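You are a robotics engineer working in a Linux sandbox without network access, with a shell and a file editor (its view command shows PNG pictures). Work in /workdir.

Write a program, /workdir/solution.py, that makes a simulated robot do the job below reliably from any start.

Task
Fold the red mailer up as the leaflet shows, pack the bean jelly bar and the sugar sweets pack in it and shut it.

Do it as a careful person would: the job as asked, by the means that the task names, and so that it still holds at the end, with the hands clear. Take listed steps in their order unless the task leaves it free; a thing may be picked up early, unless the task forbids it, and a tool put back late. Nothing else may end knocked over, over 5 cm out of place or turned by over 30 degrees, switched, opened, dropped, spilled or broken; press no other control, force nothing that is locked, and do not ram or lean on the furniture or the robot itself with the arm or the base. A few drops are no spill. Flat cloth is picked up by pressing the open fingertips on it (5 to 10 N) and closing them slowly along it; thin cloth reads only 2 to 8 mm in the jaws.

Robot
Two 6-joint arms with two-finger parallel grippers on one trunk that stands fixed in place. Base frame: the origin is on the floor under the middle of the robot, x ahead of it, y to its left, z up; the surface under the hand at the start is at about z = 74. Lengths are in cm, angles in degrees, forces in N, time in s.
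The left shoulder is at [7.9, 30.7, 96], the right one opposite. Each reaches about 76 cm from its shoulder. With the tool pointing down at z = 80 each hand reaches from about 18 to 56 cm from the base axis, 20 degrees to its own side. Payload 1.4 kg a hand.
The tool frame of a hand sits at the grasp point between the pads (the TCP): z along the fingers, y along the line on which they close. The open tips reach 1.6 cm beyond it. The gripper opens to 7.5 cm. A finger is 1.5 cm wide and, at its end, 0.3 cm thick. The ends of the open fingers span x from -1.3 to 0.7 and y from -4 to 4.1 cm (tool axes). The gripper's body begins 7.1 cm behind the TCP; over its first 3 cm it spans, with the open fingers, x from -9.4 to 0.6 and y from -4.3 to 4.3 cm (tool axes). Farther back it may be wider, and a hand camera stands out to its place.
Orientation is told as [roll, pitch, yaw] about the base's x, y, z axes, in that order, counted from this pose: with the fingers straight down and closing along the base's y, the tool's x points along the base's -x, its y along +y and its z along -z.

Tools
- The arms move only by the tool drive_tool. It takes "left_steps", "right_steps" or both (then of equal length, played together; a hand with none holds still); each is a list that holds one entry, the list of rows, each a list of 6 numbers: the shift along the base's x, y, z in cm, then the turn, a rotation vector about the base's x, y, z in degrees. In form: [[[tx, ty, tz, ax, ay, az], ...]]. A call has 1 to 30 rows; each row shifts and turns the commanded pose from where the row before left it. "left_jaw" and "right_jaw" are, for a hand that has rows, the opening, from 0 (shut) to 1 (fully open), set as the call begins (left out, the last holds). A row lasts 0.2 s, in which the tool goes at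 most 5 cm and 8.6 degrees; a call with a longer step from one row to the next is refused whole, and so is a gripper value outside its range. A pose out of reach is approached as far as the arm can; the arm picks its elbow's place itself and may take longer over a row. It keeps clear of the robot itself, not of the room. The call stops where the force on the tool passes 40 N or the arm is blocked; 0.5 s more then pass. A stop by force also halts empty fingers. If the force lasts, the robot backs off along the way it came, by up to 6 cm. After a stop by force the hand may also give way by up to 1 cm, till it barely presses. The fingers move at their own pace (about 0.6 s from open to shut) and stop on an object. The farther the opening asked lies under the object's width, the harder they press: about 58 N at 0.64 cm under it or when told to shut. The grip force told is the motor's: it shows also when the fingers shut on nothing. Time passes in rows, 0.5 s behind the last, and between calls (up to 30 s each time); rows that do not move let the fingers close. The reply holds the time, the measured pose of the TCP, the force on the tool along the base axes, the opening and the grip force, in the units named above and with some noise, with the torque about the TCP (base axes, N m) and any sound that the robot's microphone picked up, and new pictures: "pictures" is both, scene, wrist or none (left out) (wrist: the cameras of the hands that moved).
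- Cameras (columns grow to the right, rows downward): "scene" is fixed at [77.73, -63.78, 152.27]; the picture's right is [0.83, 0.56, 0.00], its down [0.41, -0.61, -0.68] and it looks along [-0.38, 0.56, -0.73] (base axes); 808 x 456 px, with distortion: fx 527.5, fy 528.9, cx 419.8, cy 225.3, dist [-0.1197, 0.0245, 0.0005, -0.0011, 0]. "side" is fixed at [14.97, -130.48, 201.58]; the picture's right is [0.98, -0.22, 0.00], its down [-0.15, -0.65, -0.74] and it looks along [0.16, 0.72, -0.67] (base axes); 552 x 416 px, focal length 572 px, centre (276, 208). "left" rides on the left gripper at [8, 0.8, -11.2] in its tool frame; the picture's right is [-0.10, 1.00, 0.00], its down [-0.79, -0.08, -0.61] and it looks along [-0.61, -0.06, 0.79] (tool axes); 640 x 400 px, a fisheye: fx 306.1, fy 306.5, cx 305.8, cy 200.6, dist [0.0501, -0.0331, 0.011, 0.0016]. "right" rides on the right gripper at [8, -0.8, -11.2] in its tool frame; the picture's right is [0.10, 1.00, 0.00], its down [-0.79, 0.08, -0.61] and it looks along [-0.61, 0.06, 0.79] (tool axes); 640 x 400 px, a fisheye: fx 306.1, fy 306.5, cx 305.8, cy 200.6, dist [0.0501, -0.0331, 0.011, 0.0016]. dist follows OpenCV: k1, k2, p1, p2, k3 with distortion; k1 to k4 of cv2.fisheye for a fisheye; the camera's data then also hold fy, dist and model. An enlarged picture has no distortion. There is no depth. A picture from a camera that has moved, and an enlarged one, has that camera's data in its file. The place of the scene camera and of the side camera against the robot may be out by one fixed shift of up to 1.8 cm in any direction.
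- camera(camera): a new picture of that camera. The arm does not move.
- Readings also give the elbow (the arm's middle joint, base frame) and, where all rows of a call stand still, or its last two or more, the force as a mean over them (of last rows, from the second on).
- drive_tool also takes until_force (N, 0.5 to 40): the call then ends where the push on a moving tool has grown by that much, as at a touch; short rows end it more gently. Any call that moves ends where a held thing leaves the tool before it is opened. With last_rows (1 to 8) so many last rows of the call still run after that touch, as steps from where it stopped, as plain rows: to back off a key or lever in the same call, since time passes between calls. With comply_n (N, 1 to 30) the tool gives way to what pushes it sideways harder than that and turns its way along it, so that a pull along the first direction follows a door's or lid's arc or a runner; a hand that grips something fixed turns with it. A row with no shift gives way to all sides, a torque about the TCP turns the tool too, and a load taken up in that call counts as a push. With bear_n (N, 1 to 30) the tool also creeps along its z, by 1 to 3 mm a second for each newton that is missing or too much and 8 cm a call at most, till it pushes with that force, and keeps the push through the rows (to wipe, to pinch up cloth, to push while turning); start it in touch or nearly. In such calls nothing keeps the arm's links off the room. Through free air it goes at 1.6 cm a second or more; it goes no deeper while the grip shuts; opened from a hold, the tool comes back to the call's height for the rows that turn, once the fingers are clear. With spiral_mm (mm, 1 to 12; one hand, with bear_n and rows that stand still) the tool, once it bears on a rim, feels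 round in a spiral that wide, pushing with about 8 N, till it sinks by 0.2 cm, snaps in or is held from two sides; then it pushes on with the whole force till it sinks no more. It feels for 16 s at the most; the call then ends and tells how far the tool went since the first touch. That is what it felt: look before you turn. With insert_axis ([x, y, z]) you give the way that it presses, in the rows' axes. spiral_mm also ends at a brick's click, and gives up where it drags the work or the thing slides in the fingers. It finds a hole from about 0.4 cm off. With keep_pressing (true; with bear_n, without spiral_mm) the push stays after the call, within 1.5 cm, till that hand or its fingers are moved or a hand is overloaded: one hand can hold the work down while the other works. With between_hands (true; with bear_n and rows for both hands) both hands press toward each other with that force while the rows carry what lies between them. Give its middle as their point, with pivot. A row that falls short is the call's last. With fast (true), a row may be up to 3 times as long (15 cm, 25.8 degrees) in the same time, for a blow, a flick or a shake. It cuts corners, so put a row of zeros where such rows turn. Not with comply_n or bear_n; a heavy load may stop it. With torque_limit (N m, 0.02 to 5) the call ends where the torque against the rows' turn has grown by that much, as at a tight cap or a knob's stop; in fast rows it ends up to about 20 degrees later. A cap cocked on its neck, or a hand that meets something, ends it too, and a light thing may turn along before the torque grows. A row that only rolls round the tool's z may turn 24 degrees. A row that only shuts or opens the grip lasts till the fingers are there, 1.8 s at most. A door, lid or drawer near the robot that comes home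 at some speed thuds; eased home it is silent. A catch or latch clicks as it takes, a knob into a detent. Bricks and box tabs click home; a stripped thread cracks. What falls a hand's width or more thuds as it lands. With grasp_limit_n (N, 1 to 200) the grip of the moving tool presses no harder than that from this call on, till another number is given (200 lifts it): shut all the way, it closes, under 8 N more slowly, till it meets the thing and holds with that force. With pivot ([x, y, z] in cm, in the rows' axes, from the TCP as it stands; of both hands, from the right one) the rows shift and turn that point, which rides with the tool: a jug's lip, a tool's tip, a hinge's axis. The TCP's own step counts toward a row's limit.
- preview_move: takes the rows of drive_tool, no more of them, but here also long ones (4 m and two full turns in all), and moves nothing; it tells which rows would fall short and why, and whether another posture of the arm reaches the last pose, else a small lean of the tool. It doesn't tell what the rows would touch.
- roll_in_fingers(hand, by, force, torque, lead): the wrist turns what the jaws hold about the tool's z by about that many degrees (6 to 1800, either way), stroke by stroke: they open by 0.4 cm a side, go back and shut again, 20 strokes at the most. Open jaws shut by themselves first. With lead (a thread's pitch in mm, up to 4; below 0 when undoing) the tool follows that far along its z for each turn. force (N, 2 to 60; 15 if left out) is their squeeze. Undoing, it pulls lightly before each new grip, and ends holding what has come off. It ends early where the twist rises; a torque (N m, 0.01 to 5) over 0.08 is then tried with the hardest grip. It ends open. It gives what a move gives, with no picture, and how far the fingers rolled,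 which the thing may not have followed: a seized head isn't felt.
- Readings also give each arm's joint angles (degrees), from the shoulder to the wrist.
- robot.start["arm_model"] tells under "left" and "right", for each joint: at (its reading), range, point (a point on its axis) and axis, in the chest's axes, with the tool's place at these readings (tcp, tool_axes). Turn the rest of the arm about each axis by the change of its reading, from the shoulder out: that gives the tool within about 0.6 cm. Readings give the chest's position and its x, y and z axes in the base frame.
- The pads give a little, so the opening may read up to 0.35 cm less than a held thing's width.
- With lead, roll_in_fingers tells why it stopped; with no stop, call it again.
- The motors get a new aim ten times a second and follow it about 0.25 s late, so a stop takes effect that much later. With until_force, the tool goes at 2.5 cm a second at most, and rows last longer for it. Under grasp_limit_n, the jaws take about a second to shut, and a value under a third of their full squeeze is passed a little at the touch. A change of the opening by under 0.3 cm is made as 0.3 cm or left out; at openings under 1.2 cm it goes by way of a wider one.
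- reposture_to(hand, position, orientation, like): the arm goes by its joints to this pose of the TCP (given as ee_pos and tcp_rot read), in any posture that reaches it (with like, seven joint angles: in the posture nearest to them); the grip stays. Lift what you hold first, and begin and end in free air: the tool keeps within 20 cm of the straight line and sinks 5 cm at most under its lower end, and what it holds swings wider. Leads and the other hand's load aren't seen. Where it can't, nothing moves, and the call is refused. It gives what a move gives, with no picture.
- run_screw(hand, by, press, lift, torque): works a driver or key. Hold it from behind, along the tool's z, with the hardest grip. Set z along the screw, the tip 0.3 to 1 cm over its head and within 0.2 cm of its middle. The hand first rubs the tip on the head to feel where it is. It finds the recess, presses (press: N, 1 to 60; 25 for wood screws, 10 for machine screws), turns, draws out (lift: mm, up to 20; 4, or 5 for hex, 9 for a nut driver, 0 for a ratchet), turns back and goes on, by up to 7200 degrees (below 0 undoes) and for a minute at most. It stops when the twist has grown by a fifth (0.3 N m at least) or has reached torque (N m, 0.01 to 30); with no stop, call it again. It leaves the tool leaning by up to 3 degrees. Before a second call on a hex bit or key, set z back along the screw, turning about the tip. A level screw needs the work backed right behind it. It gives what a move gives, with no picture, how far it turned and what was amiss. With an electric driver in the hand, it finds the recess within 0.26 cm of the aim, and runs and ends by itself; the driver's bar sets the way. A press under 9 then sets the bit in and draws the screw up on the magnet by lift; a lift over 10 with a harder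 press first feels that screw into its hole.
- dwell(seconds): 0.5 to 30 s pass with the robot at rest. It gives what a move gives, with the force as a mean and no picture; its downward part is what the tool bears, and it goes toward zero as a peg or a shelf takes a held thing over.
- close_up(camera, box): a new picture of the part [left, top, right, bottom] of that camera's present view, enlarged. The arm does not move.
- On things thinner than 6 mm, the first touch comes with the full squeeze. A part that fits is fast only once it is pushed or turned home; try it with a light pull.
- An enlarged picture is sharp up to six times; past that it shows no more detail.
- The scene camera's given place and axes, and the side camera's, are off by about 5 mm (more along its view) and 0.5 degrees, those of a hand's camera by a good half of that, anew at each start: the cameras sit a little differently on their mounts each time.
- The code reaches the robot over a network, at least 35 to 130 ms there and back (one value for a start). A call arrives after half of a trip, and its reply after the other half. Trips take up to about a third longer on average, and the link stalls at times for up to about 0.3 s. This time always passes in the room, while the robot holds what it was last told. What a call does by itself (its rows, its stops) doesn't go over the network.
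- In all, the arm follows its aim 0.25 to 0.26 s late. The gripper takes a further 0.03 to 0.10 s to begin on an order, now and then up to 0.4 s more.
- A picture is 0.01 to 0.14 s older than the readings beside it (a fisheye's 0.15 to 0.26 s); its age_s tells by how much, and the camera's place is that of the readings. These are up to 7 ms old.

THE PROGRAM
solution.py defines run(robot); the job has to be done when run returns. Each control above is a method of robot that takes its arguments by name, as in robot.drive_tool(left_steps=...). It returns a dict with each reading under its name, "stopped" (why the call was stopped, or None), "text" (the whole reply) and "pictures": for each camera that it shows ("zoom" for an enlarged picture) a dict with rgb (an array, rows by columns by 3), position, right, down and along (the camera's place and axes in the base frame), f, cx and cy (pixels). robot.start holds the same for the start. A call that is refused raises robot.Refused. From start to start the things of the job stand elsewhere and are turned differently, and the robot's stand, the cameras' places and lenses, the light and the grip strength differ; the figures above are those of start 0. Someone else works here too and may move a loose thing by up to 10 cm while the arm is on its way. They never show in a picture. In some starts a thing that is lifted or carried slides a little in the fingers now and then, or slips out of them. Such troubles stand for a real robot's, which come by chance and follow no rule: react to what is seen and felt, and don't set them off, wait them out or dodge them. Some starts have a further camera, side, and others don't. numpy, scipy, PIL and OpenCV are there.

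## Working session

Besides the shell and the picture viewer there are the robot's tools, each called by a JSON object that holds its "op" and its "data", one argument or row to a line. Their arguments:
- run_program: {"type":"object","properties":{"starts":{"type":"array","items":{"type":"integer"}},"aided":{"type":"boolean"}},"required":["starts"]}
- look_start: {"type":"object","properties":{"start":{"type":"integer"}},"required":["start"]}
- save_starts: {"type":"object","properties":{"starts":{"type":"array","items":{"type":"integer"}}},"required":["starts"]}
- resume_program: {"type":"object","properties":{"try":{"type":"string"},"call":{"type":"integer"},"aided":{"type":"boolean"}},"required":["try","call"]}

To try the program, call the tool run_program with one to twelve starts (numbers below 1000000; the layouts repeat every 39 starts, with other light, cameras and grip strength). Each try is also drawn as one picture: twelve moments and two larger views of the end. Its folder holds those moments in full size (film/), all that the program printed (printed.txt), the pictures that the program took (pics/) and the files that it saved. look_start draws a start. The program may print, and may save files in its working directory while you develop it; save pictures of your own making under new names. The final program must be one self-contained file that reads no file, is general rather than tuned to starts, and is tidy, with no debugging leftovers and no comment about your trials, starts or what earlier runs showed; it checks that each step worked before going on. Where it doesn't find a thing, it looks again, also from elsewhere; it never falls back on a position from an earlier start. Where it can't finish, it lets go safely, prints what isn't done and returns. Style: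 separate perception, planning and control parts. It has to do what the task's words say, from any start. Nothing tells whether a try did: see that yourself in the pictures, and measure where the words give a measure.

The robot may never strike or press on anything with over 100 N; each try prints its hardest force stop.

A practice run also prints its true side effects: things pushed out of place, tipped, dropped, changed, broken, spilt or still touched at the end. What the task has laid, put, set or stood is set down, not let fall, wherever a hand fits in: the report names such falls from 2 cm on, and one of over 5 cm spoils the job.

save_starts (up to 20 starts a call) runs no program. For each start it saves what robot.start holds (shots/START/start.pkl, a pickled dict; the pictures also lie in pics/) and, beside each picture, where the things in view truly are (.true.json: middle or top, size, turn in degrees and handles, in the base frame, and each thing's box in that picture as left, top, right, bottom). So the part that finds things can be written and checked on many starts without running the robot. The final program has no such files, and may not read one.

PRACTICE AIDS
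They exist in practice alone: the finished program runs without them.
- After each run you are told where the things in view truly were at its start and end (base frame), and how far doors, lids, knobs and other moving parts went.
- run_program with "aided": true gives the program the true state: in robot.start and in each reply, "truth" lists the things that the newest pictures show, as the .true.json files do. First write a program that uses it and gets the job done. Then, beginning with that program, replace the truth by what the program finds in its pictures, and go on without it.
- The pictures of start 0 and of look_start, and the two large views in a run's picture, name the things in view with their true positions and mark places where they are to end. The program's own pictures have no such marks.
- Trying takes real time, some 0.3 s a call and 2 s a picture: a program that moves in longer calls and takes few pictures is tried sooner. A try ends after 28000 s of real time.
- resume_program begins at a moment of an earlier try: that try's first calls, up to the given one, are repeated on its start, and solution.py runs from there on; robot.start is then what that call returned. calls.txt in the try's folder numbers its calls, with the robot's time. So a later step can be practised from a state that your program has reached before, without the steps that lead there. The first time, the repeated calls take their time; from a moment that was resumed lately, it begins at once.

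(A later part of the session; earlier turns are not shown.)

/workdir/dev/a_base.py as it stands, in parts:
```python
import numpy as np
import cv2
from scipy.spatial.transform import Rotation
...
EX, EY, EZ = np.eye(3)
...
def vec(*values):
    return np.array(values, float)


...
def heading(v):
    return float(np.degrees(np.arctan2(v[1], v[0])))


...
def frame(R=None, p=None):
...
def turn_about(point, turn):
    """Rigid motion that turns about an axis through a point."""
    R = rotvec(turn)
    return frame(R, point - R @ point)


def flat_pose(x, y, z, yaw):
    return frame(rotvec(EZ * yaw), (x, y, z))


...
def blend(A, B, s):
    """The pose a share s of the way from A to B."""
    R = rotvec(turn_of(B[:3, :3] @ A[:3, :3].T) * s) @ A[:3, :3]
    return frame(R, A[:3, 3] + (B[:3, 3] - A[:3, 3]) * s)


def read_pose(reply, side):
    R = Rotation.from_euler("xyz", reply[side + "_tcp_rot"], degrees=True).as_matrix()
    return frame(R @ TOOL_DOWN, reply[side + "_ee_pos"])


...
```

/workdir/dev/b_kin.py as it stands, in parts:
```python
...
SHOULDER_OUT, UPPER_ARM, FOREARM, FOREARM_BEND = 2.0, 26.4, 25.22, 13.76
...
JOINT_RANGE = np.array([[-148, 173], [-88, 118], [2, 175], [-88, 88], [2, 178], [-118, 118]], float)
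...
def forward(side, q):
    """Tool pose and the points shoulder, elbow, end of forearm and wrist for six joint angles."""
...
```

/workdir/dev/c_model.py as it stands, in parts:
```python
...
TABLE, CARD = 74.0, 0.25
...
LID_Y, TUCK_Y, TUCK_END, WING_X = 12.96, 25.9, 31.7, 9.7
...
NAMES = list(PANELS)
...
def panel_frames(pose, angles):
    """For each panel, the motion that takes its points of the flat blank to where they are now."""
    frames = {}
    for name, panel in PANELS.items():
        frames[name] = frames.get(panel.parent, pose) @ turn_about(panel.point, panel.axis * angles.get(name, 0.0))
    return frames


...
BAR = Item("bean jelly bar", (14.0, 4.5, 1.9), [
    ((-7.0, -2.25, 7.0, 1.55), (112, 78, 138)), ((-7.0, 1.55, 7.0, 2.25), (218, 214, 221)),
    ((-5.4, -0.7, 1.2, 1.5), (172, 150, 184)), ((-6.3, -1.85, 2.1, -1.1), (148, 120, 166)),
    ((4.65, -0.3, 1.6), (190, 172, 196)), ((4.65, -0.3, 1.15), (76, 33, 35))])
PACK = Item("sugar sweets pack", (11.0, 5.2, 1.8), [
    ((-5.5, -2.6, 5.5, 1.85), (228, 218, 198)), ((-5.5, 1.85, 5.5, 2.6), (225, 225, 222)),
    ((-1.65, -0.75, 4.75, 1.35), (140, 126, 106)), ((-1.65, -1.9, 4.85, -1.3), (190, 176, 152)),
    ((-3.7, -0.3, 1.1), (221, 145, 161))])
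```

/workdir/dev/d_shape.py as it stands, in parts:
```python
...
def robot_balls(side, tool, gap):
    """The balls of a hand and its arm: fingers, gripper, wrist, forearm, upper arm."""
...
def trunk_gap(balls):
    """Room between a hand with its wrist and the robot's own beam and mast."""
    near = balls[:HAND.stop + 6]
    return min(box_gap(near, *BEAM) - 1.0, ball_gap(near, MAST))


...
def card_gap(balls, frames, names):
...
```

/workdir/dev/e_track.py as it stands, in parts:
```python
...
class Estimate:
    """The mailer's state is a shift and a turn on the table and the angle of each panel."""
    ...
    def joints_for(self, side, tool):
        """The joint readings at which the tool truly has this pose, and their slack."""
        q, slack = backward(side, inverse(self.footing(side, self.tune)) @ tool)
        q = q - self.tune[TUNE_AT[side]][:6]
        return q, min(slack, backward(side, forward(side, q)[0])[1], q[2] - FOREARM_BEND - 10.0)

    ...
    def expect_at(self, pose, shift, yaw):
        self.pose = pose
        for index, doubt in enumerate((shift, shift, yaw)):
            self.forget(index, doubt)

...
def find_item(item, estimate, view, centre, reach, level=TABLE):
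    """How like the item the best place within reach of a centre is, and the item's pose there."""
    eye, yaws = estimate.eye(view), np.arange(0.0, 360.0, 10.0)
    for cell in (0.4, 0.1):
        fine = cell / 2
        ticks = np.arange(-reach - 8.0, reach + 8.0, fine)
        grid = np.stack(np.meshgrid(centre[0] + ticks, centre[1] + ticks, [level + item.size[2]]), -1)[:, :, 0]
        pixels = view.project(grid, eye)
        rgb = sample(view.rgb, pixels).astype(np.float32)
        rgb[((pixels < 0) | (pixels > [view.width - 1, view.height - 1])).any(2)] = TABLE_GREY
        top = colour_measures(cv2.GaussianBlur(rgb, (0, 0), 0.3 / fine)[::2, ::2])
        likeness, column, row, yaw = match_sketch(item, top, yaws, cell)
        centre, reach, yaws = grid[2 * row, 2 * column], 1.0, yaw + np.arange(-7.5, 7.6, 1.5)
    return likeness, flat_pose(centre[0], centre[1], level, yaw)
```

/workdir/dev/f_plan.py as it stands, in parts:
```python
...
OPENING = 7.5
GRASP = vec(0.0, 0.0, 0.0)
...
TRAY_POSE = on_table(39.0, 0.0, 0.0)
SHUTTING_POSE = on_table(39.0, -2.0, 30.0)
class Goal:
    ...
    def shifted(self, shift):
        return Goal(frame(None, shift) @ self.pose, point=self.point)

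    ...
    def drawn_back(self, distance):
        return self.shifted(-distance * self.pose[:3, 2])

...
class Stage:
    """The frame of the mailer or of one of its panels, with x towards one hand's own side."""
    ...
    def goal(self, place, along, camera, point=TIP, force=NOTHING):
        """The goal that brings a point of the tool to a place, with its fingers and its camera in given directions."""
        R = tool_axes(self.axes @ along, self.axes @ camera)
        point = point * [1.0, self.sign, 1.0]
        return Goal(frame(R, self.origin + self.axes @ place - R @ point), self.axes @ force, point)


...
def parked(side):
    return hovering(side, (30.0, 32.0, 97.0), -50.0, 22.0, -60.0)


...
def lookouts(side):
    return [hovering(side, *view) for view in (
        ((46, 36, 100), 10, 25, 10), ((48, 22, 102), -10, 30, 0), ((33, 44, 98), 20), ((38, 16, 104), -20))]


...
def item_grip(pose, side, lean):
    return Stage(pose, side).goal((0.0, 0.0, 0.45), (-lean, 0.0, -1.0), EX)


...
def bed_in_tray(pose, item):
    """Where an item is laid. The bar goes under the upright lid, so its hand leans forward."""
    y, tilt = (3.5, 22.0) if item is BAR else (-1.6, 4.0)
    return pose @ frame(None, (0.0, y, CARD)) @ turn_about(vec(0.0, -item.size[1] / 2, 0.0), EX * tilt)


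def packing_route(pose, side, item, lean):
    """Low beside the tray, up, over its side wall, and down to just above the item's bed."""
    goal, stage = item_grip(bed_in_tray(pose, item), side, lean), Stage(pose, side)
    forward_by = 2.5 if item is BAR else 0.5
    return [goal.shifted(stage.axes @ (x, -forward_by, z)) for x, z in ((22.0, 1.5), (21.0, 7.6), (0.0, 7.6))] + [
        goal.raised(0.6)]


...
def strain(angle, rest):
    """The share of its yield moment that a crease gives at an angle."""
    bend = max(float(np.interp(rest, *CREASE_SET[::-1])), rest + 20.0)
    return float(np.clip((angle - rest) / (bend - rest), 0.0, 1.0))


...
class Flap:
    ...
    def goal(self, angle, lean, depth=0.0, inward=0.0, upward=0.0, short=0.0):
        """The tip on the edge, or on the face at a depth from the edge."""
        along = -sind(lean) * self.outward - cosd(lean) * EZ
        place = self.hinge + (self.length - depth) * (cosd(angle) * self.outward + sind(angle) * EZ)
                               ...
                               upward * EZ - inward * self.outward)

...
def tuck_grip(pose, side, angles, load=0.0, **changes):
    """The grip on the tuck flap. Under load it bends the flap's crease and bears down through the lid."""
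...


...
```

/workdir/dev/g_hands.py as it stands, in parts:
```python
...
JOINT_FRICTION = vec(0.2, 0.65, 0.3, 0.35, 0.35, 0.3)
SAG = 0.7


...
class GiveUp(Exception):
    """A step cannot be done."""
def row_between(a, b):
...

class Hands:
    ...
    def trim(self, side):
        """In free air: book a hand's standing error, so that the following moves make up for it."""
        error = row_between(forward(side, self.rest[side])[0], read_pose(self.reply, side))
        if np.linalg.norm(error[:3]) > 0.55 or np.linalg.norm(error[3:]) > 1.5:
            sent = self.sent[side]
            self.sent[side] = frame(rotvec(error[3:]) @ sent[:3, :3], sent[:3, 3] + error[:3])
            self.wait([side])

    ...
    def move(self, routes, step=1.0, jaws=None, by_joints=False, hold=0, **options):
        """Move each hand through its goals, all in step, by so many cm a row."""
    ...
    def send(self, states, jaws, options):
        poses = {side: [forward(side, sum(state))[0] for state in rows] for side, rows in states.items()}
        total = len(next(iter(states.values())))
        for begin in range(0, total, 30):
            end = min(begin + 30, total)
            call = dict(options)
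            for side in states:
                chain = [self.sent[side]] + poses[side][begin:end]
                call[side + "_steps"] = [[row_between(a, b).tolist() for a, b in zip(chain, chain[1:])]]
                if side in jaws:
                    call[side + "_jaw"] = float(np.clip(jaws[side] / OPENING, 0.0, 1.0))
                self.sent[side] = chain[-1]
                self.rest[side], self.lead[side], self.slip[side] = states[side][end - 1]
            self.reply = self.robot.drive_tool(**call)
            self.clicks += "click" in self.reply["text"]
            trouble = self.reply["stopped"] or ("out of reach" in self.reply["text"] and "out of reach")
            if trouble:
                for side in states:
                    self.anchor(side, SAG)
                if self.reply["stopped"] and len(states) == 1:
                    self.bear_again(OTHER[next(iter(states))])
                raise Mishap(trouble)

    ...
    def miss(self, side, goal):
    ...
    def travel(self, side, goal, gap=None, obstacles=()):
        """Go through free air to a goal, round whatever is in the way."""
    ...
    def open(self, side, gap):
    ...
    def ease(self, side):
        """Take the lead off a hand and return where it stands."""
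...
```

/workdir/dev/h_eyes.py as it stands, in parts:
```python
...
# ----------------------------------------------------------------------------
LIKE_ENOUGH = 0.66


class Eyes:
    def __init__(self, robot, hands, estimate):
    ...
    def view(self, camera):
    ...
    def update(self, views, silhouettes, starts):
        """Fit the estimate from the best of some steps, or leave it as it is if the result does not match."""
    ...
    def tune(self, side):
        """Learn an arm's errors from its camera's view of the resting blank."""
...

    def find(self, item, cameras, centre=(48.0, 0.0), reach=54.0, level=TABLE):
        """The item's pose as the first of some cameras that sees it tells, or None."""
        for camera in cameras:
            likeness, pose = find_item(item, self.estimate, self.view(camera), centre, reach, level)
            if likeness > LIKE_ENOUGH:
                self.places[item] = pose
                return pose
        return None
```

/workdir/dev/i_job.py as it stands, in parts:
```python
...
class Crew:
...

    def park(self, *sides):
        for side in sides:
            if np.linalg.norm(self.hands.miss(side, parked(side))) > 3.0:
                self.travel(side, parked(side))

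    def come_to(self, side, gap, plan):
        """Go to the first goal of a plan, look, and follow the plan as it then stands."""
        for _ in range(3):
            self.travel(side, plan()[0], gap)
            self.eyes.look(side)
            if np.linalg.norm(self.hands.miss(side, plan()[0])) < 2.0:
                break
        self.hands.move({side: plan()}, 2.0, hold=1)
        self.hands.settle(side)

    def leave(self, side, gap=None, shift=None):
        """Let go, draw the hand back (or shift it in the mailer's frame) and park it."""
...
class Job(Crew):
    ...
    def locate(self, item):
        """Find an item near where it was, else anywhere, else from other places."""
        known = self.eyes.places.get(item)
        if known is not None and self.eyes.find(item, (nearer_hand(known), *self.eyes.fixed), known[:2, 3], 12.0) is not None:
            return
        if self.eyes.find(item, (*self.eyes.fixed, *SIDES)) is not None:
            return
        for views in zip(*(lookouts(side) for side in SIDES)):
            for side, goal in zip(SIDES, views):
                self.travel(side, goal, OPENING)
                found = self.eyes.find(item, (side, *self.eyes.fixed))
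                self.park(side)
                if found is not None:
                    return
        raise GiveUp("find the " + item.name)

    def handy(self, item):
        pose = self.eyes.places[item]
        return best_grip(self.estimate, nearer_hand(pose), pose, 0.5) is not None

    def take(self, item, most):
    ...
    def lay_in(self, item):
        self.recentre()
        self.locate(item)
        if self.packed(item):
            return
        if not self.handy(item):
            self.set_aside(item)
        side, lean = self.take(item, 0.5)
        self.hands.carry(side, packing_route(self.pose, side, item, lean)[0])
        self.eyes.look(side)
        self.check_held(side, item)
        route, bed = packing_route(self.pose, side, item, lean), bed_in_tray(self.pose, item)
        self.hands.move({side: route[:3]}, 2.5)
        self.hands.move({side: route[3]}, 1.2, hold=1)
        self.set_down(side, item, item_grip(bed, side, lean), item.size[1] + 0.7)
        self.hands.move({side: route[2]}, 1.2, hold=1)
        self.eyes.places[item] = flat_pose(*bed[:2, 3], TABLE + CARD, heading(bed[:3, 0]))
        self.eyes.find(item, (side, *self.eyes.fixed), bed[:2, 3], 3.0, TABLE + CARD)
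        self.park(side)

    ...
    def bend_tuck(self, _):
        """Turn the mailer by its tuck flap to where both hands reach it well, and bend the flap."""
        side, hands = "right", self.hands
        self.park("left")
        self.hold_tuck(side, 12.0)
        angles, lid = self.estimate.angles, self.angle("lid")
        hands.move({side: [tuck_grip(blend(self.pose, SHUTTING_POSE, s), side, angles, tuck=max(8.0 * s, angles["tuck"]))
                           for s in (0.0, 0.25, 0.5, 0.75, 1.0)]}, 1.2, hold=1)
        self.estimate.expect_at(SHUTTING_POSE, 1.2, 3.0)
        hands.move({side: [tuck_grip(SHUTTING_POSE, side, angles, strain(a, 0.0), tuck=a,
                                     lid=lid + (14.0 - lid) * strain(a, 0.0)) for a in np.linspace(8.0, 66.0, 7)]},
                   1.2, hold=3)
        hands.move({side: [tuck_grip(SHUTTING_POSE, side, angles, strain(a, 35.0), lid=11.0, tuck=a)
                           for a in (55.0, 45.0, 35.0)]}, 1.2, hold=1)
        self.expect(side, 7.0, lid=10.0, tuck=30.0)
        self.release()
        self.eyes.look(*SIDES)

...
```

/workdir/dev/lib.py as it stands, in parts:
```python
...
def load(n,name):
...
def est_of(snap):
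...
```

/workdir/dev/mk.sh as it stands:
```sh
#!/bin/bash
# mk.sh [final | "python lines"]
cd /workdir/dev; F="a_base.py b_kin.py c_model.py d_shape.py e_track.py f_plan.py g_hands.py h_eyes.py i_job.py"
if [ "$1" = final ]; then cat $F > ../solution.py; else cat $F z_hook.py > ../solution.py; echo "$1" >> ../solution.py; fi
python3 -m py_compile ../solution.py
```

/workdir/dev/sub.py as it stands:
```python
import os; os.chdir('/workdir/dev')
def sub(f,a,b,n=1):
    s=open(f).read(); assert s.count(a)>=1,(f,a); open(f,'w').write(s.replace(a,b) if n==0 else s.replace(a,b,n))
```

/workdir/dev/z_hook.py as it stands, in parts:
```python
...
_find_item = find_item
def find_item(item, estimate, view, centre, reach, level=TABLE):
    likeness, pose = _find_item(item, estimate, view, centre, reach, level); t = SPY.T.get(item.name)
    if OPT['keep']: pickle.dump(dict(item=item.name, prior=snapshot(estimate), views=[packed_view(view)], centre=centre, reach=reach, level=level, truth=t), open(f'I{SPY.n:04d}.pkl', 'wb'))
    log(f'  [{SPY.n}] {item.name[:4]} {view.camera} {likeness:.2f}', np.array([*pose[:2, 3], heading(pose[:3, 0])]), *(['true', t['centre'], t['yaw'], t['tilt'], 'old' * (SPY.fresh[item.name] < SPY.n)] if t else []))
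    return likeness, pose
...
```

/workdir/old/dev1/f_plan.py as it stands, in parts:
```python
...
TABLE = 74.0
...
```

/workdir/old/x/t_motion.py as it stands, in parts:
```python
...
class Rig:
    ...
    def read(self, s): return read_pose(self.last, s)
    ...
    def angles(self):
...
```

View /workdir/runs/078_start5/film.png

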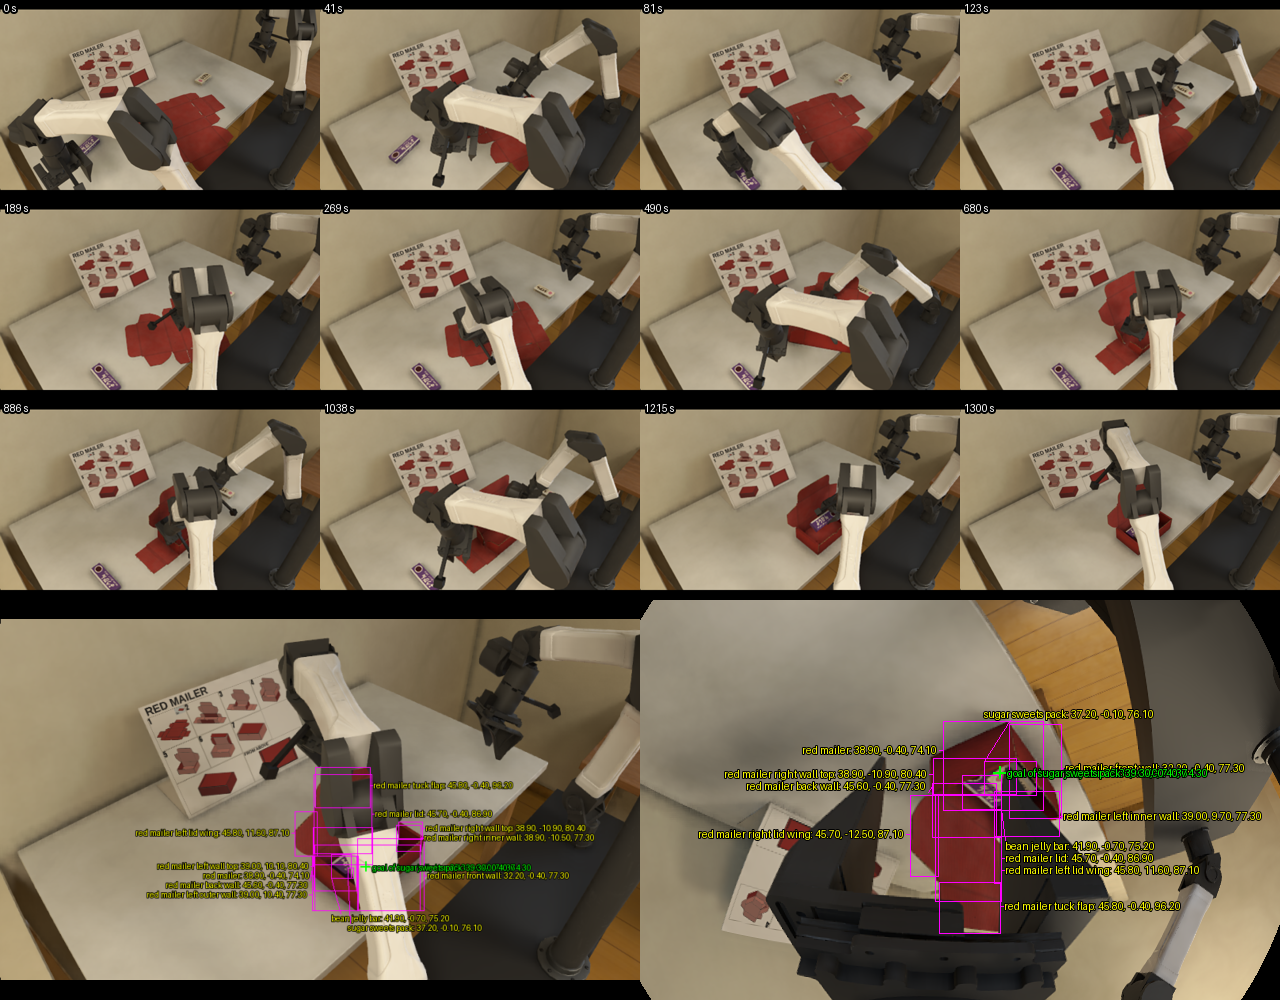

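```bash
cd /workdir/dev; cat > /tmp/t.py <<'EOF'
exec(open('/workdir/dev/lib.py').read())
S=pickle.load(open('/workdir/runs/078_start5/S0860.pkl','rb')); est=est_of(S['est']); print(est.tune[:6],est.tune[17:23])
z=Estimate(); z.angles=dict(est.angles); z.pose=TRAY_POSE
def tg(pose,side,angles,x,a,d=2.0,**ch):
    tuck=panel_frames(pose,{**angles,**ch})['tuck']
    return Stage(tuck,side).goal((x,TUCK_END-d,CARD/2),(-a,-1,0),EX,GRASP)
for x,a in ((3,.6),(3,1),(4.5,1),(4.5,1.4),(6,1.4),(6,2),(6.5,3)):
    out=[]
    for side,pose,ch in (('left',TRAY_POSE,{}),('right',TRAY_POSE,{}),('right',SHUTTING_POSE,{}),('right',SHUTTING_POSE,dict(tuck=35,lid=14)),('right',SHUTTING_POSE,dict(tuck=66,lid=14))):
        g=tg(pose,side,z.angles,x,a,**ch)
        F=panel_frames(pose,{**z.angles,**ch})
        out.append('%.0f/%.0f c%.1f'%(z.joints_for(side,g.pose)[1],z.joints_for(side,g.drawn_back(5).pose)[1],card_gap(robot_balls(side,g.pose,.3),F,[n for n in NAMES if n!='tuck'])))
    print(x,a,out)
print('packing')
F=panel_frames(TRAY_POSE,z.angles)
for item,side,ys,tilts in ((BAR,'left',(3.5,3.9),(22,28)),(PACK,'right',(-1.6,-2.5),(4,0,-5,-10))):
  for y in ys:
    for t in tilts:
      bed=TRAY_POSE@frame(None,(0,y,CARD))@turn_about(vec(0,-np.sign(t)*item.size[1]/2,0),EX*t)
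      o=[]
      for lean in (0,.15,.3,.45):
        g=item_grip(bed,side,lean); B=robot_balls(side,g.pose,item.size[1]+.7)
        up=g.shifted(TRAY_POSE[:3,:3]@(0,-2.5 if item is BAR else -0.0,7.6)); B2=robot_balls(side,up.pose,item.size[1]+.7)
        o.append('f%.1f lid%.1f/%.1f s%.0f'%(card_gap(B,F,['front']),card_gap(B,F,['back','lid','tuck','wingL','wingR']),card_gap(B2,F,['back','lid','tuck','wingL','wingR']),z.joints_for(side,up.pose)[1]))
      print(item.name[:4],y,t,o)
EOF
python3 /tmp/t.py; grep -n "hold_tuck\|tuck_grip\|def .*tuck" /workdir/old/dev1/*.py | head
```

```text
[-0.46  0.27 -0.42 -0.44 -1.27  1.74] [ 0.26  0.44 -0.09 -0.11  0.51 -0.83]
3 0.6 ['13/4 c2.2', '13/4 c2.2', '-16/-26 c2.2', '28/24 c2.2', '20/12 c2.2']
3 1 ['29/21 c2.4', '29/21 c2.4', '-19/-25 c2.4', '21/12 c2.4', '23/20 c2.4']
4.5 1 ['30/20 c2.4', '30/20 c2.4', '-20/-27 c2.4', '18/8 c2.4', '24/19 c2.4']
4.5 1.4 ['38/29 c2.5', '38/29 c2.5', '-24/-32 c2.5', '9/-7 c2.5', '19/8 c2.5']
6 1.4 ['37/26 c2.5', '37/26 c2.5', '-26/-33 c2.5', '4/-13 c2.5', '17/1 c2.5']
6 2 ['28/26 c2.6', '28/26 c2.6', '-32/-41 c2.6', '-14/-38 c2.6', '1/-52 c2.6']
6.5 3 ['20/17 c2.5', '20/17 c2.5', '-43/-51 c2.5', '-47/-56 c2.8', '-30/-26 c2.8']
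packing
bean 3.5 22 ['f2.2 lid0.5/3.2 s48', 'f2.2 lid0.5/3.2 s59', 'f2.2 lid0.5/3.2 s68', 'f2.2 lid0.5/3.2 s62']
bean 3.5 28 ['f1.4 lid0.8/3.5 s55', 'f1.3 lid0.8/3.5 s66', 'f1.3 lid0.8/3.5 s63', 'f1.3 lid0.8/3.5 s56']
bean 3.9 22 ['f2.6 lid0.1/2.8 s47', 'f2.6 lid0.1/2.8 s58', 'f2.6 lid0.1/2.8 s68', 'f2.6 lid0.1/2.8 s63']
bean 3.9 28 ['f1.8 lid0.4/3.1 s55', 'f1.6 lid0.4/3.1 s66', 'f1.7 lid0.4/3.1 s64', 'f1.6 lid0.4/3.1 s57']
suga -1.6 4 ['f-0.3 lid2.6/3.0 s29', 'f-0.3 lid2.5/3.2 s39', 'f-0.4 lid2.4/3.4 s49', 'f-0.6 lid2.3/3.4 s57']
suga -1.6 0 ['f0.1 lid1.2/1.6 s24', 'f0.1 lid1.1/1.7 s35', 'f0.0 lid0.9/1.9 s44', 'f-0.1 lid0.9/1.9 s53']
suga -1.6 -5 ['f0.8 lid-0.6/-0.1 s17', 'f0.8 lid-0.8/0.0 s28', 'f0.8 lid-0.9/0.3 s37', 'f0.7 lid-1.0/0.4 s46']
suga -1.6 -10 ['f1.4 lid-2.3/-1.8 s8', 'f1.3 lid-2.5/-1.5 s20', 'f1.3 lid-2.7/-1.0 s30', 'f1.3 lid-2.8/-0.9 s38']
suga -2.5 4 ['f-0.9 lid3.6/4.0 s30', 'f-1.0 lid3.5/4.1 s40', 'f-1.0 lid3.4/4.3 s50', 'f-1.0 lid3.3/4.3 s58']
suga -2.5 0 ['f-0.6 lid2.2/2.5 s25', 'f-0.6 lid2.0/2.6 s36', 'f-0.6 lid1.9/2.7 s45', 'f-0.7 lid1.8/2.8 s54']
suga -2.5 -5 ['f-0.1 lid0.4/0.8 s18', 'f-0.1 lid0.2/0.8 s29', 'f-0.1 lid0.1/1.1 s38', 'f-0.1 lid-0.0/1.1 s47']
suga -2.5 -10 ['f0.5 lid-1.3/-1.0 s10', 'f0.4 lid-1.6/-0.8 s22', 'f0.4 lid-1.8/-0.5 s31', 'f0.4 lid-1.8/-0.4 s40']
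/workdir/old/dev1/f_plan.py:315:def tuck_grip(frames, side):
/workdir/old/dev1/f_plan.py:329:def tuck_swing(pose, side, angles, angle, load):
/workdir/old/dev1/f_plan.py:332:    goal = tuck_grip(frames, side)
/workdir/old/dev1/x21.py:5:    hold_tuck(d, 'left'); d.rep('hold'); wing(d, 'right'); let_go(d, 'left'); d.rep('one'); d.save('wingR')
/workdir/old/dev1/x22.py:3:    hold_tuck(d, 'right', 12); d.rep('hold'); wing(d, 'left', 166, 0); d.save('wingL'); tuck_bend(d, 'right'); d.save('tucked'); pre_close(d, 'right'); d.save('ajar')
/workdir/old/dev1/x_steps.py:155:def hold_tuck(d, s, down=16):
/workdir/old/dev1/x_steps.py:156:    h, est = d.hands, d.est; G = tuck_grip(est.frames(), s)
/workdir/old/dev1/x_steps.py:174:def tuck_bend(d, s, top=66):
/workdir/old/dev1/x_steps.py:176:    def G(u, lid, tuck, load):
/workdir/old/dev1/x_steps.py:177:        P = blend(M, N, u); F = panel_frames(P, {**A, 'lid': lid, 'tuck': tuck}); g = tuck_grip(F, s)
```

```bash
cd /workdir/dev; sed -n 150,260p /workdir/old/dev1/x_steps.py | cut -c1-260; sed -n 313,340p /workdir/old/dev1/f_plan.py
cat > /tmp/t.py <<'EOF'
exec(open('/workdir/dev/lib.py').read())
z=Estimate(); z.angles.update(front=89,back=89,outerL=90,outerR=90,rimL=90,rimR=90,innerL=90,innerR=90,front_earL=90,front_earR=90,back_earL=90,back_earR=90,wingL=90,wingR=90); z.pose=TRAY_POSE
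def tg(pose,side,angles,x,a,d=2.0,**ch):
    tuck=panel_frames(pose,{**angles,**ch})['tuck']
    return Stage(tuck,side).goal((x,TUCK_END-d,CARD/2),(-a,-1,0),EX,GRASP)
for a in (.6,.8,1):
  for s,t,l in ((0,0,0),(0,8,5),(0,30,10),(0,66,14),(.5,8,5),(.5,30,10),(.5,66,14),(1,8,5),(1,20,10),(1,35,14),(1,66,14)):
    g=tg(blend(TRAY_POSE,SHUTTING_POSE,s),'right',z.angles,3,a,tuck=t,lid=l); q,sl=z.joints_for('right',g.pose); print(a,s,t,l,np.round(q),round(sl),round(trunk_gap(robot_balls('right',g.pose,1)),1))
EOF
python3 /tmp/t.py
```

```text
    above = G.shifted(M[:3, :3] @ vec(0, -2.5 if tilt > 10 else -.5, 8))
    h.move({s: Room(est, s, w, h.balls(OTHER[s]), ()).way(h.aim(s), above)}, step=3, by_joints=True)
    h.move({s: G.shifted(.6 * EZ)}, step=1.2, hold=1); h.settle(s); d.rep('over'); h.move({s: G.giving(-1 * EZ)}, step=.5, hold=1); log('   ', h.gap(s), d.where(s))
    h.wait([s], 3, {s: w + .7}, grasp_limit_n=200); h.move({s: above}, step=1.2); d.park(s); d.rep('packed')
    t = d.robot.T[name]; log('   ', apply(inverse(est.pose), t['centre']), t['yaw'], t['tilt'])
def hold_tuck(d, s, down=16):
    h, est = d.hands, d.est; G = tuck_grip(est.frames(), s)
    d.approach(s, G, 4.5, [G.drawn_back(5), G]); h.grip(s, 0, 58); log('tuck gap', h.gap(s))
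    h.move({s: G.giving(-down * EZ)}, step=.6, hold=1)
def let_go(d, s):
    h = d.hands; h.move({s: Goal(h.aim(s))}); h.grip(s, 3.5); h.move({s: Goal(h.aim(s)).drawn_back(5)}, step=2); d.park(s)
def wing(d, s, top=170, wait=2):
    h, est = d.hands, d.est; M = est.pose; name = 'wing' + TAG[s]; A = dict(est.angles); rest = A[name]; push = WING_PUSH
    G = push.goal(M, s, A, rest - 15); d.watch = (name, 'lid', 'tuck')
    d.approach(s, G, 0.0, [G.drawn_back(3.5), G]); a0 = rest; e = 0
    for t in (45, 95, 140, top):
        route = [push.goal(M, s, A, a, .02 + .8 * strain(a, rest)) for a in np.linspace(a0, t, 2 + int((t - a0) / 18))]
        e = h.push(s, route + route[-1:], 3, e)
        if e is None: log('STOP'); e = 0
        est.angles[name] = a0 = t; d.rep(f'{name} at {t}'); log('    ', d.where(s, BALL, M), e)
    for _ in range(wait): d.robot.dwell(seconds=30)
    d.rep('held'); end = 90
    h.move({s: [push.goal(M, s, A, a, .6 * strain(a, end)) for a in np.linspace(top, end - 20, 7)[1:]]}, step=1.5, hold=1); est.angles[name] = end
    h.move({s: Goal(h.aim(s)).drawn_back(6)}, step=2); d.park(s); d.rep(f'{name} free')
def tuck_bend(d, s, top=66):
    h, est = d.hands, d.est; M = est.pose; A = dict(est.angles); d.watch = ('lid', 'tuck'); N = flat_pose(39, -2, 74, -60); l0 = A['lid']
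    def G(u, lid, tuck, load):
        P = blend(M, N, u); F = panel_frames(P, {**A, 'lid': lid, 'tuck': tuck}); g = tuck_grip(F, s)
        return g.giving(P[:3, :3] @ vec(0, 1.2, -4) * load, 30 * load * P[:3, 0], apply(inverse(g.pose) @ F['tuck'], (0, TUCK_Y, CARD / 2)))
    h.move({s: [G(u, l0, 8 * u, 0) for u in (0, .25, .5, .75, 1)]}, step=1.2, hold=1); est.pose = N; d.rep('turned')
    h.move({s: [G(1, l0 + (14 - l0) * strain(a, 0), a, strain(a, 0)) for a in np.linspace(8, top, 7)]}, step=1.2, hold=2); d.rep('tuck bent')
    h.move({s: [G(1, 11, a, strain(a, 35)) for a in (55, 45, 35)]}, step=1.2, hold=1); est.angles['tuck'] = 35
    let_go(d, s); d.rep('tuck free')
def shut_goal(M, s, A, lid, tuck, rest, lid_load):
    B = {**A, 'lid': lid}; G = TUCK_PUSH.goal(M, s, B, tuck); F = panel_frames(M, {**B, 'tuck': tuck})['tuck']
    reach = TUCK_PUSH.spot[1] - TUCK_Y; N = YIELD['tuck'] * strain(tuck, rest) / reach
    f = (lid_load * YIELD['lid'] - N * (reach + 12.94 * cosd(tuck))) / (12.94 * sind(tuck))
    return G.giving(N * F[:3, 2] + f * F[:3, 1])
def pre_close(d, s):
    h, est = d.hands, d.est; M = est.pose; A = dict(est.angles); l0, t0 = A['lid'], A['tuck']; d.watch = ('lid', 'tuck', 'wingL', 'wingR')
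    G = shut_goal(M, s, A, l0, t0 - 14, t0, 0); d.approach(s, G, 0.0, [G.drawn_back(4), G])
    for l, t, u in ((l0 + 3, t0 + 8, .3), (25, t0 + 18, .9), (45, t0 + 18, 1), (62, t0 + 15, 1), (80, t0 + 12, 1)):
        G = shut_goal(M, s, A, l, t, t0, u); h.move({s: G}, step=1, hold=1); est.angles.update(lid=l, tuck=t); d.rep(f'lid {l}'); log('    ', d.where(s, BALL, M), G.force @ M[:3, :3])
    h.move({s: [shut_goal(M, s, A, l, t0 + t, t0, u) for l, t, u in ((65, 8, .6), (50, 2, .1), (40, -14, 0))]}, step=1.2); h.move({s: Goal(h.aim(s)).drawn_back(5)}, step=2); d.park(s); d.rep('lid free')
def tuck_force(F, tuck, load, reach, lid_moment):
    N = 26 * load / reach
    return N * F[:3, 2] + (lid_moment - N * (reach + 12.94 * cosd(tuck))) / (12.94 * sind(tuck)) * F[:3, 1]
def edge_goal(M, s, A, lid, tuck, load, lid_moment, x):
    F = panel_frames(np.eye(4), {**A, 'lid': lid, 'tuck': tuck})['tuck']
    return Stage(M, s).goal(apply(F, (x, TUCK_END, 0)), (-.25, -.05, -1), EX, vec(0, -.55, .1), tuck_force(F, tuck, load, 5.8, lid_moment))
def face_goal(M, s, A, lid, tuck, load, lid_moment, x, reach=4.3):
    B = {**A, 'lid': lid}; F = panel_frames(M, {**B, 'tuck': tuck})['tuck']
    return Push('tuck', (x, TUCK_Y + reach), 38, TUCK_PUSH.keys).goal(M, s, B, tuck).giving(tuck_force(F, tuck, load, reach, lid_moment))
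def backstop(d, s='left'):
    G = Stage(d.est.pose, s).goal((3, HALF_DEPTH + .8, 0), (-.8, -.35, -1), EX); back = d.est.pose[:3, 1]
    d.approach(s, G, 0.0, [G.shifted(1.5 * back + .7 * EZ).drawn_back(7), G.shifted(.6 * back + .7 * EZ)])
    d.hands.move({s: [G.shifted(.4 * EZ), G.giving(-3 * EZ), G.giving(-16 * EZ)]}, step=.7, hold=1); log('stop', d.where(s))
def tuck_deep(d, s, x=-2):
    h, est = d.hands, d.est; M = est.pose; A = dict(est.angles); l0, t0 = A['lid'], A['tuck']; d.watch = ('lid', 'tuck', 'front', 'back')
    G = edge_goal(M, s, A, l0, t0, 0, 0, x); out = -M[:3, 1]; d.approach(s, G, 0.0, [G.shifted(2 * out + 3 * EZ), G.shifted(1.5 * out)]); e = np.zeros(3)
    h.move({s: G}, step=.8)
    for l, t in ((l0 - 2, 50), (l0 - 4, 65), (l0 - 5, 80), (l0 - 5, 95), (l0 - 4, 106), (l0 - 4, 106)):
        G = edge_goal(est.pose, s, A, l, t, strain(t, t0), 0, x); e = h.steer(s, [G], 4, e); d.rep(f'edge {l} {t}'); log('    ', h.miss(s, G) @ M[:3, :3], G.force @ M[:3, :3], e @ M[:3, :3], d.where('left')[0])
    h.move({s: [edge_goal(est.pose, s, A, l0 - 4, t, strain(t, 58), 0, x) for t in (90, 75, 58)] + [edge_goal(est.pose, s, A, l0 - 4, 58, 0, 0, x).shifted(2 * out + EZ)]}, step=1.2, hold=1); d.rep('edge free')
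def tuck_in(d, s, x=-2):
    h, est = d.hands, d.est; M = est.pose; A = dict(est.angles); l0, t0 = A['lid'], A['tuck']; d.watch = ('lid', 'tuck', 'front', 'back')
    G = face_goal(M, s, A, l0, t0 - 14, 0, 0, x); d.approach(s, G, 0.0, [G.drawn_back(3), G]); e = np.zeros(3)
    for l, t in ((l0 + 2, t0 + 8), (52, 80), (55, 95), (58, 107), (58, 107), (64, 107), (70, 105)):
        G = face_goal(est.pose, s, A, l, t, strain(t, t0), max(0, l - l0), x); e = h.steer(s, [G], 4, e); d.rep(f'face {l} {t}'); log('    ', h.miss(s, G) @ M[:3, :3], G.force @ M[:3, :3], e @ M[:3, :3], d.where(s, BALL)[0])
    G = Goal(h.pose(s)); h.move({s: [G.giving(-2 * EZ), G.shifted(-1.5 * M[:3, 1] + .6 * EZ)]}, step=.5, hold=1); d.rep('let go')
    h.move({s: G.drawn_back(6)}, step=2)
def press_home(d, s):
    h, est = d.hands, d.est; M = est.pose; A = dict(est.angles)
    def G(l, f): return Stage(M, s).goal(apply(panel_frames(np.eye(4), {**A, 'lid': l})['lid'], (0, TUCK_Y - 1.5, -BALL_RADIUS)), (-.25, .15, -1), (.7, -.7, 0), BALL, -f * EZ)
    d.approach(s, G(A['lid'] - 5, 0), 0.0, [G(A['lid'] - 5, 0).drawn_back(3), G(A['lid'] - 5, 0)]); e = np.zeros(3)
    for l, f in ((78, 5), (85, 7), (90, 9), (91, 12)):
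        h.move({s: G(l, f)}, step=.5, hold=1); d.rep(f'press {l}'); log('    ', h.miss(s, G(l, f)), h.clicks)
    h.move({s: [G(90, 0), G(60, 0)]}, step=1); d.park(s); d.rep('free')
def pinch_goal(M, s, A, lid, tuck, load, lid_moment, x=-2, reach=4.0, gap=4.7):
    F = panel_frames(np.eye(4), {**A, 'lid': lid, 'tuck': tuck})['tuck']; lean = max(lid, 56) - 31
    return Stage(M, s).goal(apply(F, (x, TUCK_Y + reach, 0)), (-.08, sind(lean), -cosd(lean)), EX, TIP + EY * gap / 2, tuck_force(F, tuck, load, reach, lid_moment))
def roof_goal(M, s, A, lid, force, x=-2, back=3.4):
    F = panel_frames(np.eye(4), {**A, 'lid': lid})['lid']; lean = np.interp(lid, (70, 90), (39, 30))
    return Stage(M, s).goal(apply(F, (x, TUCK_Y - back, 0)), (-.08, sind(lean), -cosd(lean)), EX, TIP - EY * OPENING / 2, force * F[:3, 2])
def tuck_in(d, s):
    h, est = d.hands, d.est; M = est.pose; A = dict(est.angles); l0, t0 = A['lid'], A['tuck']; d.watch = ('lid', 'tuck', 'front', 'back')
    G = pinch_goal(M, s, A, l0, t0 - 14, 0, 0); d.approach(s, G, 4.7, [G.drawn_back(3), G]); e = np.zeros(3)
    for l, t in ((l0 + 3, t0 + 3), (50, 75), (55, 92), (58, 107), (58, 107), (64, 107), (70, 104)):
        G = pinch_goal(est.pose, s, A, l, t, 1.15 * strain(t, t0), max(0, l - l0)); e = h.steer(s, [G], 4, e); d.rep(f'pinch {l} {t}'); log('    ', h.miss(s, G) @ M[:3, :3], G.force @ M[:3, :3], e @ M[:3, :3], d.where(s, G.point)[0])
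    d.save('in')
    if est.angles['lid'] < 62: return
    G = roof_goal(est.pose, s, A, 70, 4); h.move({s: G}, jaws={s: OPENING}, step=.5, hold=1); d.rep('roof'); e = np.zeros(3)
    for l, f in ((77, 6), (84, 7), (90, 8), (91, 11)):
        G = roof_goal(est.pose, s, A, l, f); e = h.steer(s, [G], 4, e); d.rep(f'roof {l}'); log('    ', h.miss(s, G) @ M[:3, :3], e @ M[:3, :3], h.clicks)
    h.move({s: [Goal(h.pose(s)), Goal(h.pose(s)).drawn_back(8)]}, step=1); d.park(s); d.rep('free')
def roof_goal(M, s, A, lid, force, x=-2, back=3.6, gap=4.7):
    F = panel_frames(np.eye(4), {**A, 'lid': lid})['lid']; lean = np.interp(lid, (70, 80, 90), (39, 16, 4))
    return Stage(M, s).goal(apply(F, (x, TUCK_Y - back, 0)), (-.08, sind(lean), -cosd(lean)), EX, TIP - EY * gap / 2, (0, 1.5 * (lid < 80), -force))
def home(d, s):
    h, est = d.hands, d.est; M = est.pose; A = dict(est.angles); d.watch = ('lid', 'tuck', 'front', 'back')
    P = TIP - EY * 4.7 / 2; up = apply(inverse(est.frames()['lid']), apply(h.pose(s), P)); log('upper tip', up); back = np.clip(TUCK_Y - up[1], 2.5, 4.2); e = np.zeros(3)
    for l, f in ((74, 7), (79, 7), (84, 8), (90, 8), (91, 11)):
        G = roof_goal(M, s, A, l, f, back=back); e = h.steer(s, [G], 4, e); d.rep(f'roof {l}'); log('    ', h.miss(s, G) @ M[:3, :3], e @ M[:3, :3], h.clicks, d.where(s, TIP + EY * 2.35)[0])
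    d.save('pressed')
    h.move({s: [Goal(h.pose(s)), Goal(h.pose(s)).drawn_back(8)]}, step=1); d.park(s); d.rep('free')


def tuck_grip(frames, side):
    return Stage(frames["tuck"], side).goal((3.0, TUCK_END - 2.0, CARD / 2), (-0.6, -1.0, 0.0), EX, GRASP)


WING_PUSH = Push("wingR", (13.7, 19.6), YIELD["wing"],
                 [(-15, -2.0, -0.05, -47), (80, -1.5, 0.3, -27), (168, -0.3, 1.67, -41)])
TUCK_PUSH = Push("tuck", (1.0, TUCK_Y + 3.5), YIELD["tuck"], [(30, -0.25, 0.4, 35), (108, -0.37, 1.2, 70)])


def item_grip(pose, side, lean=0.15):
    """Across an item, whose frame lies under its middle with x along it."""
    return Stage(pose, side).goal((0.0, 0.0, 0.45), (-lean, 0.0, -1.0), EX)


def tuck_swing(pose, side, angles, angle, load):
    """The grip on the tuck flap as it is bent, bearing down through the upright lid."""
    frames = panel_frames(pose, {**angles, "lid": 2.0, "tuck": angle})
    goal = tuck_grip(frames, side)
    crease = apply(inverse(goal.pose) @ frames["tuck"], (0.0, TUCK_Y, CARD / 2))
    moment = load * YIELD["tuck"]
    return goal.giving(pose[:3, :3] @ vec(0.0, moment / 13.0, -10.0), moment * pose[:3, 0], crease)
0.6 0 0 0 [ 29.  41.  51.  72.  63. -57.] 12 30.5
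0.6 0 8 5 [ 33.  24.  81.  48.  70. -56.] 40 27.8
0.6 0 30 10 [ 42.   5. 119.   9.  89. -59.] 56 21.5
0.6 0 66 14 [ 53.  18. 151. -69. 111. -81.] 19 7.5
0.6 0.5 8 5 [ 31.  29.  72.  58.  64. -73.] 30 29.2
0.6 0.5 30 10 [ 35.   5. 118.  12.  73. -73.] 45 21.8
0.6 0.5 66 14 [ 42.  16. 156. -72.  85. -85.] 16 7.9
0.6 1 8 5 [ 30.  36.  60.  72.  59. -90.] 16 29.3
0.6 1 20 10 [ 30.  15.  98.  38.  59. -90.] 28 24.8
0.6 1 35 14 [ 30.   2. 127.   3.  59. -90.] 28 19.5
0.6 1 66 14 [ 30.  16. 155. -69.  59. -90.] 19 9.3
0.8 0 0 0 [ 26.  36.  62.  63.  56. -57.] 21 30.5
0.8 0 8 5 [ 30.  20.  88.  41.  63. -57.] 47 27.6
0.8 0 30 10 [ 38.   3. 123.   2.  79. -61.] 52 21.5
0.8 0 66 14 [ 49.  17. 154. -73.  99. -82.] 15 7.3
0.8 0.5 8 5 [ 28.  28.  76.  55.  55. -74.] 33 29.2
0.8 0.5 30 10 [ 32.   5. 120.   9.  63. -75.] 43 22.1
0.8 0.5 66 14 [ 37.  16. 156. -73.  73. -86.] 15 8.1
0.8 1 8 5 [ 27.  38.  60.  73.  51. -94.] 15 29.3
0.8 1 20 10 [ 27.  17.  97.  40.  50. -94.] 24 25.4
0.8 1 35 14 [ 26.   4. 125.   5.  48. -94.] 24 20.0
0.8 1 66 14 [ 25.  17. 152. -68.  47. -91.] 20 10.1
1 0 0 0 [ 24.  33.  69.  56.  50. -57.] 28 30.5
1 0 8 5 [ 28.  19.  93.  35.  56. -57.] 53 27.4
1 0 30 10 [ 35.   2. 126.  -3.  71. -62.] 49 21.5
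1 0 66 14 [ 45.  17. 156. -75.  89. -82.] 13 7.2
1 0.5 8 5 [ 26.  27.  79.  52.  48. -76.] 36 29.2
1 0.5 30 10 [ 29.   5. 121.   7.  54. -77.] 41 22.3
1 0.5 66 14 [ 32.  17. 156. -74.  62. -86.] 14 8.4
1 1 8 5 [ 25.  39.  59.  75.  44. -97.] 13 29.3
1 1 20 10 [ 24.  19.  95.  42.  42. -98.] 20 25.9
1 1 35 14 [ 23.   7. 123.   7.  40. -97.] 21 20.5
1 1 66 14 [ 22.  18. 150. -66.  37. -92.] 22 11.0
```

```bash
cd /workdir/dev; cat > /tmp/e.py <<'EOF'
exec(open('/workdir/dev/sub.py').read())
sub('g_hands.py', '''SAG = 0.7
''', '''JOINT_LIMITS = JOINT_RANGE[:, 0] + (2, 2, FOREARM_BEND + 8, 3, 3, 2), JOINT_RANGE[:, 1] - (2, 2, 2, 3, 3, 2)
SAG = 0.7
''')
sub('g_hands.py', '''        poses = {side: [forward(side, sum(state))[0] for state in rows] for side, rows in states.items()}
''', '''        poses = {side: [forward(side, np.clip(sum(state), *JOINT_LIMITS))[0] for state in rows]
                 for side, rows in states.items()}
''')
sub('g_hands.py', '''        error = row_between(forward(side, self.rest[side])[0], read_pose(self.reply, side))
''', '''        error = row_between(forward(side, np.clip(self.rest[side], *JOINT_LIMITS))[0], read_pose(self.reply, side))
''')
sub('f_plan.py', '''CARD / 2), (-0.6, -1.0, 0.0), EX, GRASP)''', '''CARD / 2), (-0.95, -1.0, 0.0), EX, GRASP)''')
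sub('f_plan.py', '''    y, tilt = (3.5, 22.0) if item is BAR else (-1.6, 4.0)
''', '''    y, tilt = (3.8, 24.0) if item is BAR else (-2.4, -1.0)
''')
sub('f_plan.py', '''    forward_by = 2.5 if item is BAR else 0.5
''', '''    forward_by = 2.8 if item is BAR else 0.0
''')
sub('i_job.py', '''            if np.linalg.norm(self.hands.miss(side, parked(side))) > 3.0:
                try:
                    self.hands.ease(side)
                    self.leave(side, min(OPENING, self.hands.gap(side) + 2.0) if self.hands.gap(side) > 0.1 else None)
                except Mishap:
                    self.hands.ease(side)
        self.holder''', '''            for _ in range(3):
                if not self.is_parked(side):
                    with suppress(Mishap):
                        gap = self.hands.gap(side)
                        self.hands.ease(side)
                        self.leave(side, min(OPENING, gap + 2.0) if gap > 0.1 else None)
        self.holder''')
sub('i_job.py', '''    def park(self, *sides):
        for side in sides:
            if np.linalg.norm(self.hands.miss(side, parked(side))) > 3.0:
''', '''    def is_parked(self, side):
        return np.linalg.norm(self.hands.miss(side, parked(side))) < 3.0

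    def park(self, *sides):
        for side in sides:
            if not self.is_parked(side):
''')
sub('a_base.py', '''import numpy as np
''', '''from contextlib import suppress

import numpy as np
''')
sub('i_job.py', '''        hands.move({side: [tuck_grip(blend(self.pose, SHUTTING_POSE, s), side, angles, tuck=max(8.0 * s, angles["tuck"]))
                           for s in (0.0, 0.25, 0.5, 0.75, 1.0)]}, 1.2, hold=1)
        self.estimate.expect_at(SHUTTING_POSE, 1.2, 3.0)
        hands.move({side: [tuck_grip(SHUTTING_POSE, side, angles, strain(a, 0.0), tuck=a,
                                     lid=lid + (14.0 - lid) * strain(a, 0.0)) for a in np.linspace(8.0, 66.0, 7)]},
                   1.2, hold=3)
''', '''
        def goal(share, tuck):
            load = strain(tuck, 0.0)
            return tuck_grip(blend(self.pose, SHUTTING_POSE, share), side, angles, load,
                             tuck=max(tuck, angles["tuck"]), lid=lid + (14.0 - lid) * load)

        hands.move({side: [goal(s, 12.0 * s) for s in (0.0, 0.25, 0.5, 0.75, 1.0)]}, 1.2, hold=1)
        self.estimate.expect_at(SHUTTING_POSE, 1.2, 3.0)
        hands.move({side: [goal(1.0, a) for a in np.linspace(20.0, 66.0, 6)]}, 1.2, hold=3)
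''')
sub('h_eyes.py', '''    def find(self, item, cameras, centre=(48.0, 0.0), reach=54.0, level=TABLE):
''', '''    def find(self, item, cameras, centre=(48.0, 0.0), reach=54.0, like_enough=0.66):
''')
sub('h_eyes.py', '''self.view(camera), centre, reach, level)
            if likeness > LIKE_ENOUGH:''', '''self.view(camera), centre, reach)
            if likeness > like_enough:''')
sub('h_eyes.py', '''LIKE_ENOUGH = 0.66


''', '''''')
sub('e_track.py', '''def find_item(item, estimate, view, centre, reach, level=TABLE):''', '''def find_item(item, estimate, view, centre, reach):''')
sub('e_track.py', '''[level + item.size[2]]''', '''[TABLE + item.size[2]]''')
sub('e_track.py', '''flat_pose(centre[0], centre[1], level, yaw)''', '''flat_pose(centre[0], centre[1], TABLE, yaw)''')
sub('z_hook.py', '''_find_item(item, estimate, view, centre, reach, level)''', '''_find_item(item, estimate, view, centre, reach)''')
sub('i_job.py', '''        self.eyes.places[item] = flat_pose(*bed[:2, 3], TABLE + CARD, heading(bed[:3, 0]))
        self.eyes.find(item, (side, *self.eyes.fixed), bed[:2, 3], 3.0, TABLE + CARD)
''', '''        self.eyes.places[item] = flat_pose(*bed[:2, 3], TABLE, heading(bed[:3, 0]))
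        self.eyes.find(item, (side, *self.eyes.fixed), bed[:2, 3], 3.0)
''')
sub('i_job.py', '''                if found is not None:
                    return
        raise GiveUp("find the " + item.name)
''', '''                if found is not None:
                    return
        self.travel("left", lookouts("left")[-1], OPENING)
        found = self.eyes.find(item, ("left", *self.eyes.fixed), self.pose[:2, 3], 4.0, like_enough=0.52)
        self.park("left")
        if found is None:
            raise GiveUp("find the " + item.name)
''')
sub('i_job.py', '''"""Find an item near where it was, else anywhere, else from other places."""''', '''"""Find an item near where it was, else anywhere, else from other places, else half hidden in the tray."""''')
EOF
python3 /tmp/e.py; ./mk.sh "OPT['resume']=('/workdir/runs/077_start5/S0801.pkl','lay the bean'); OPT['peek']=('set_down','fold','bend_tuck','lower_lid','crease_tuck','tuck_in','back_up'); OPT['cams']=('scene',)"
```

```text
(no output)
```

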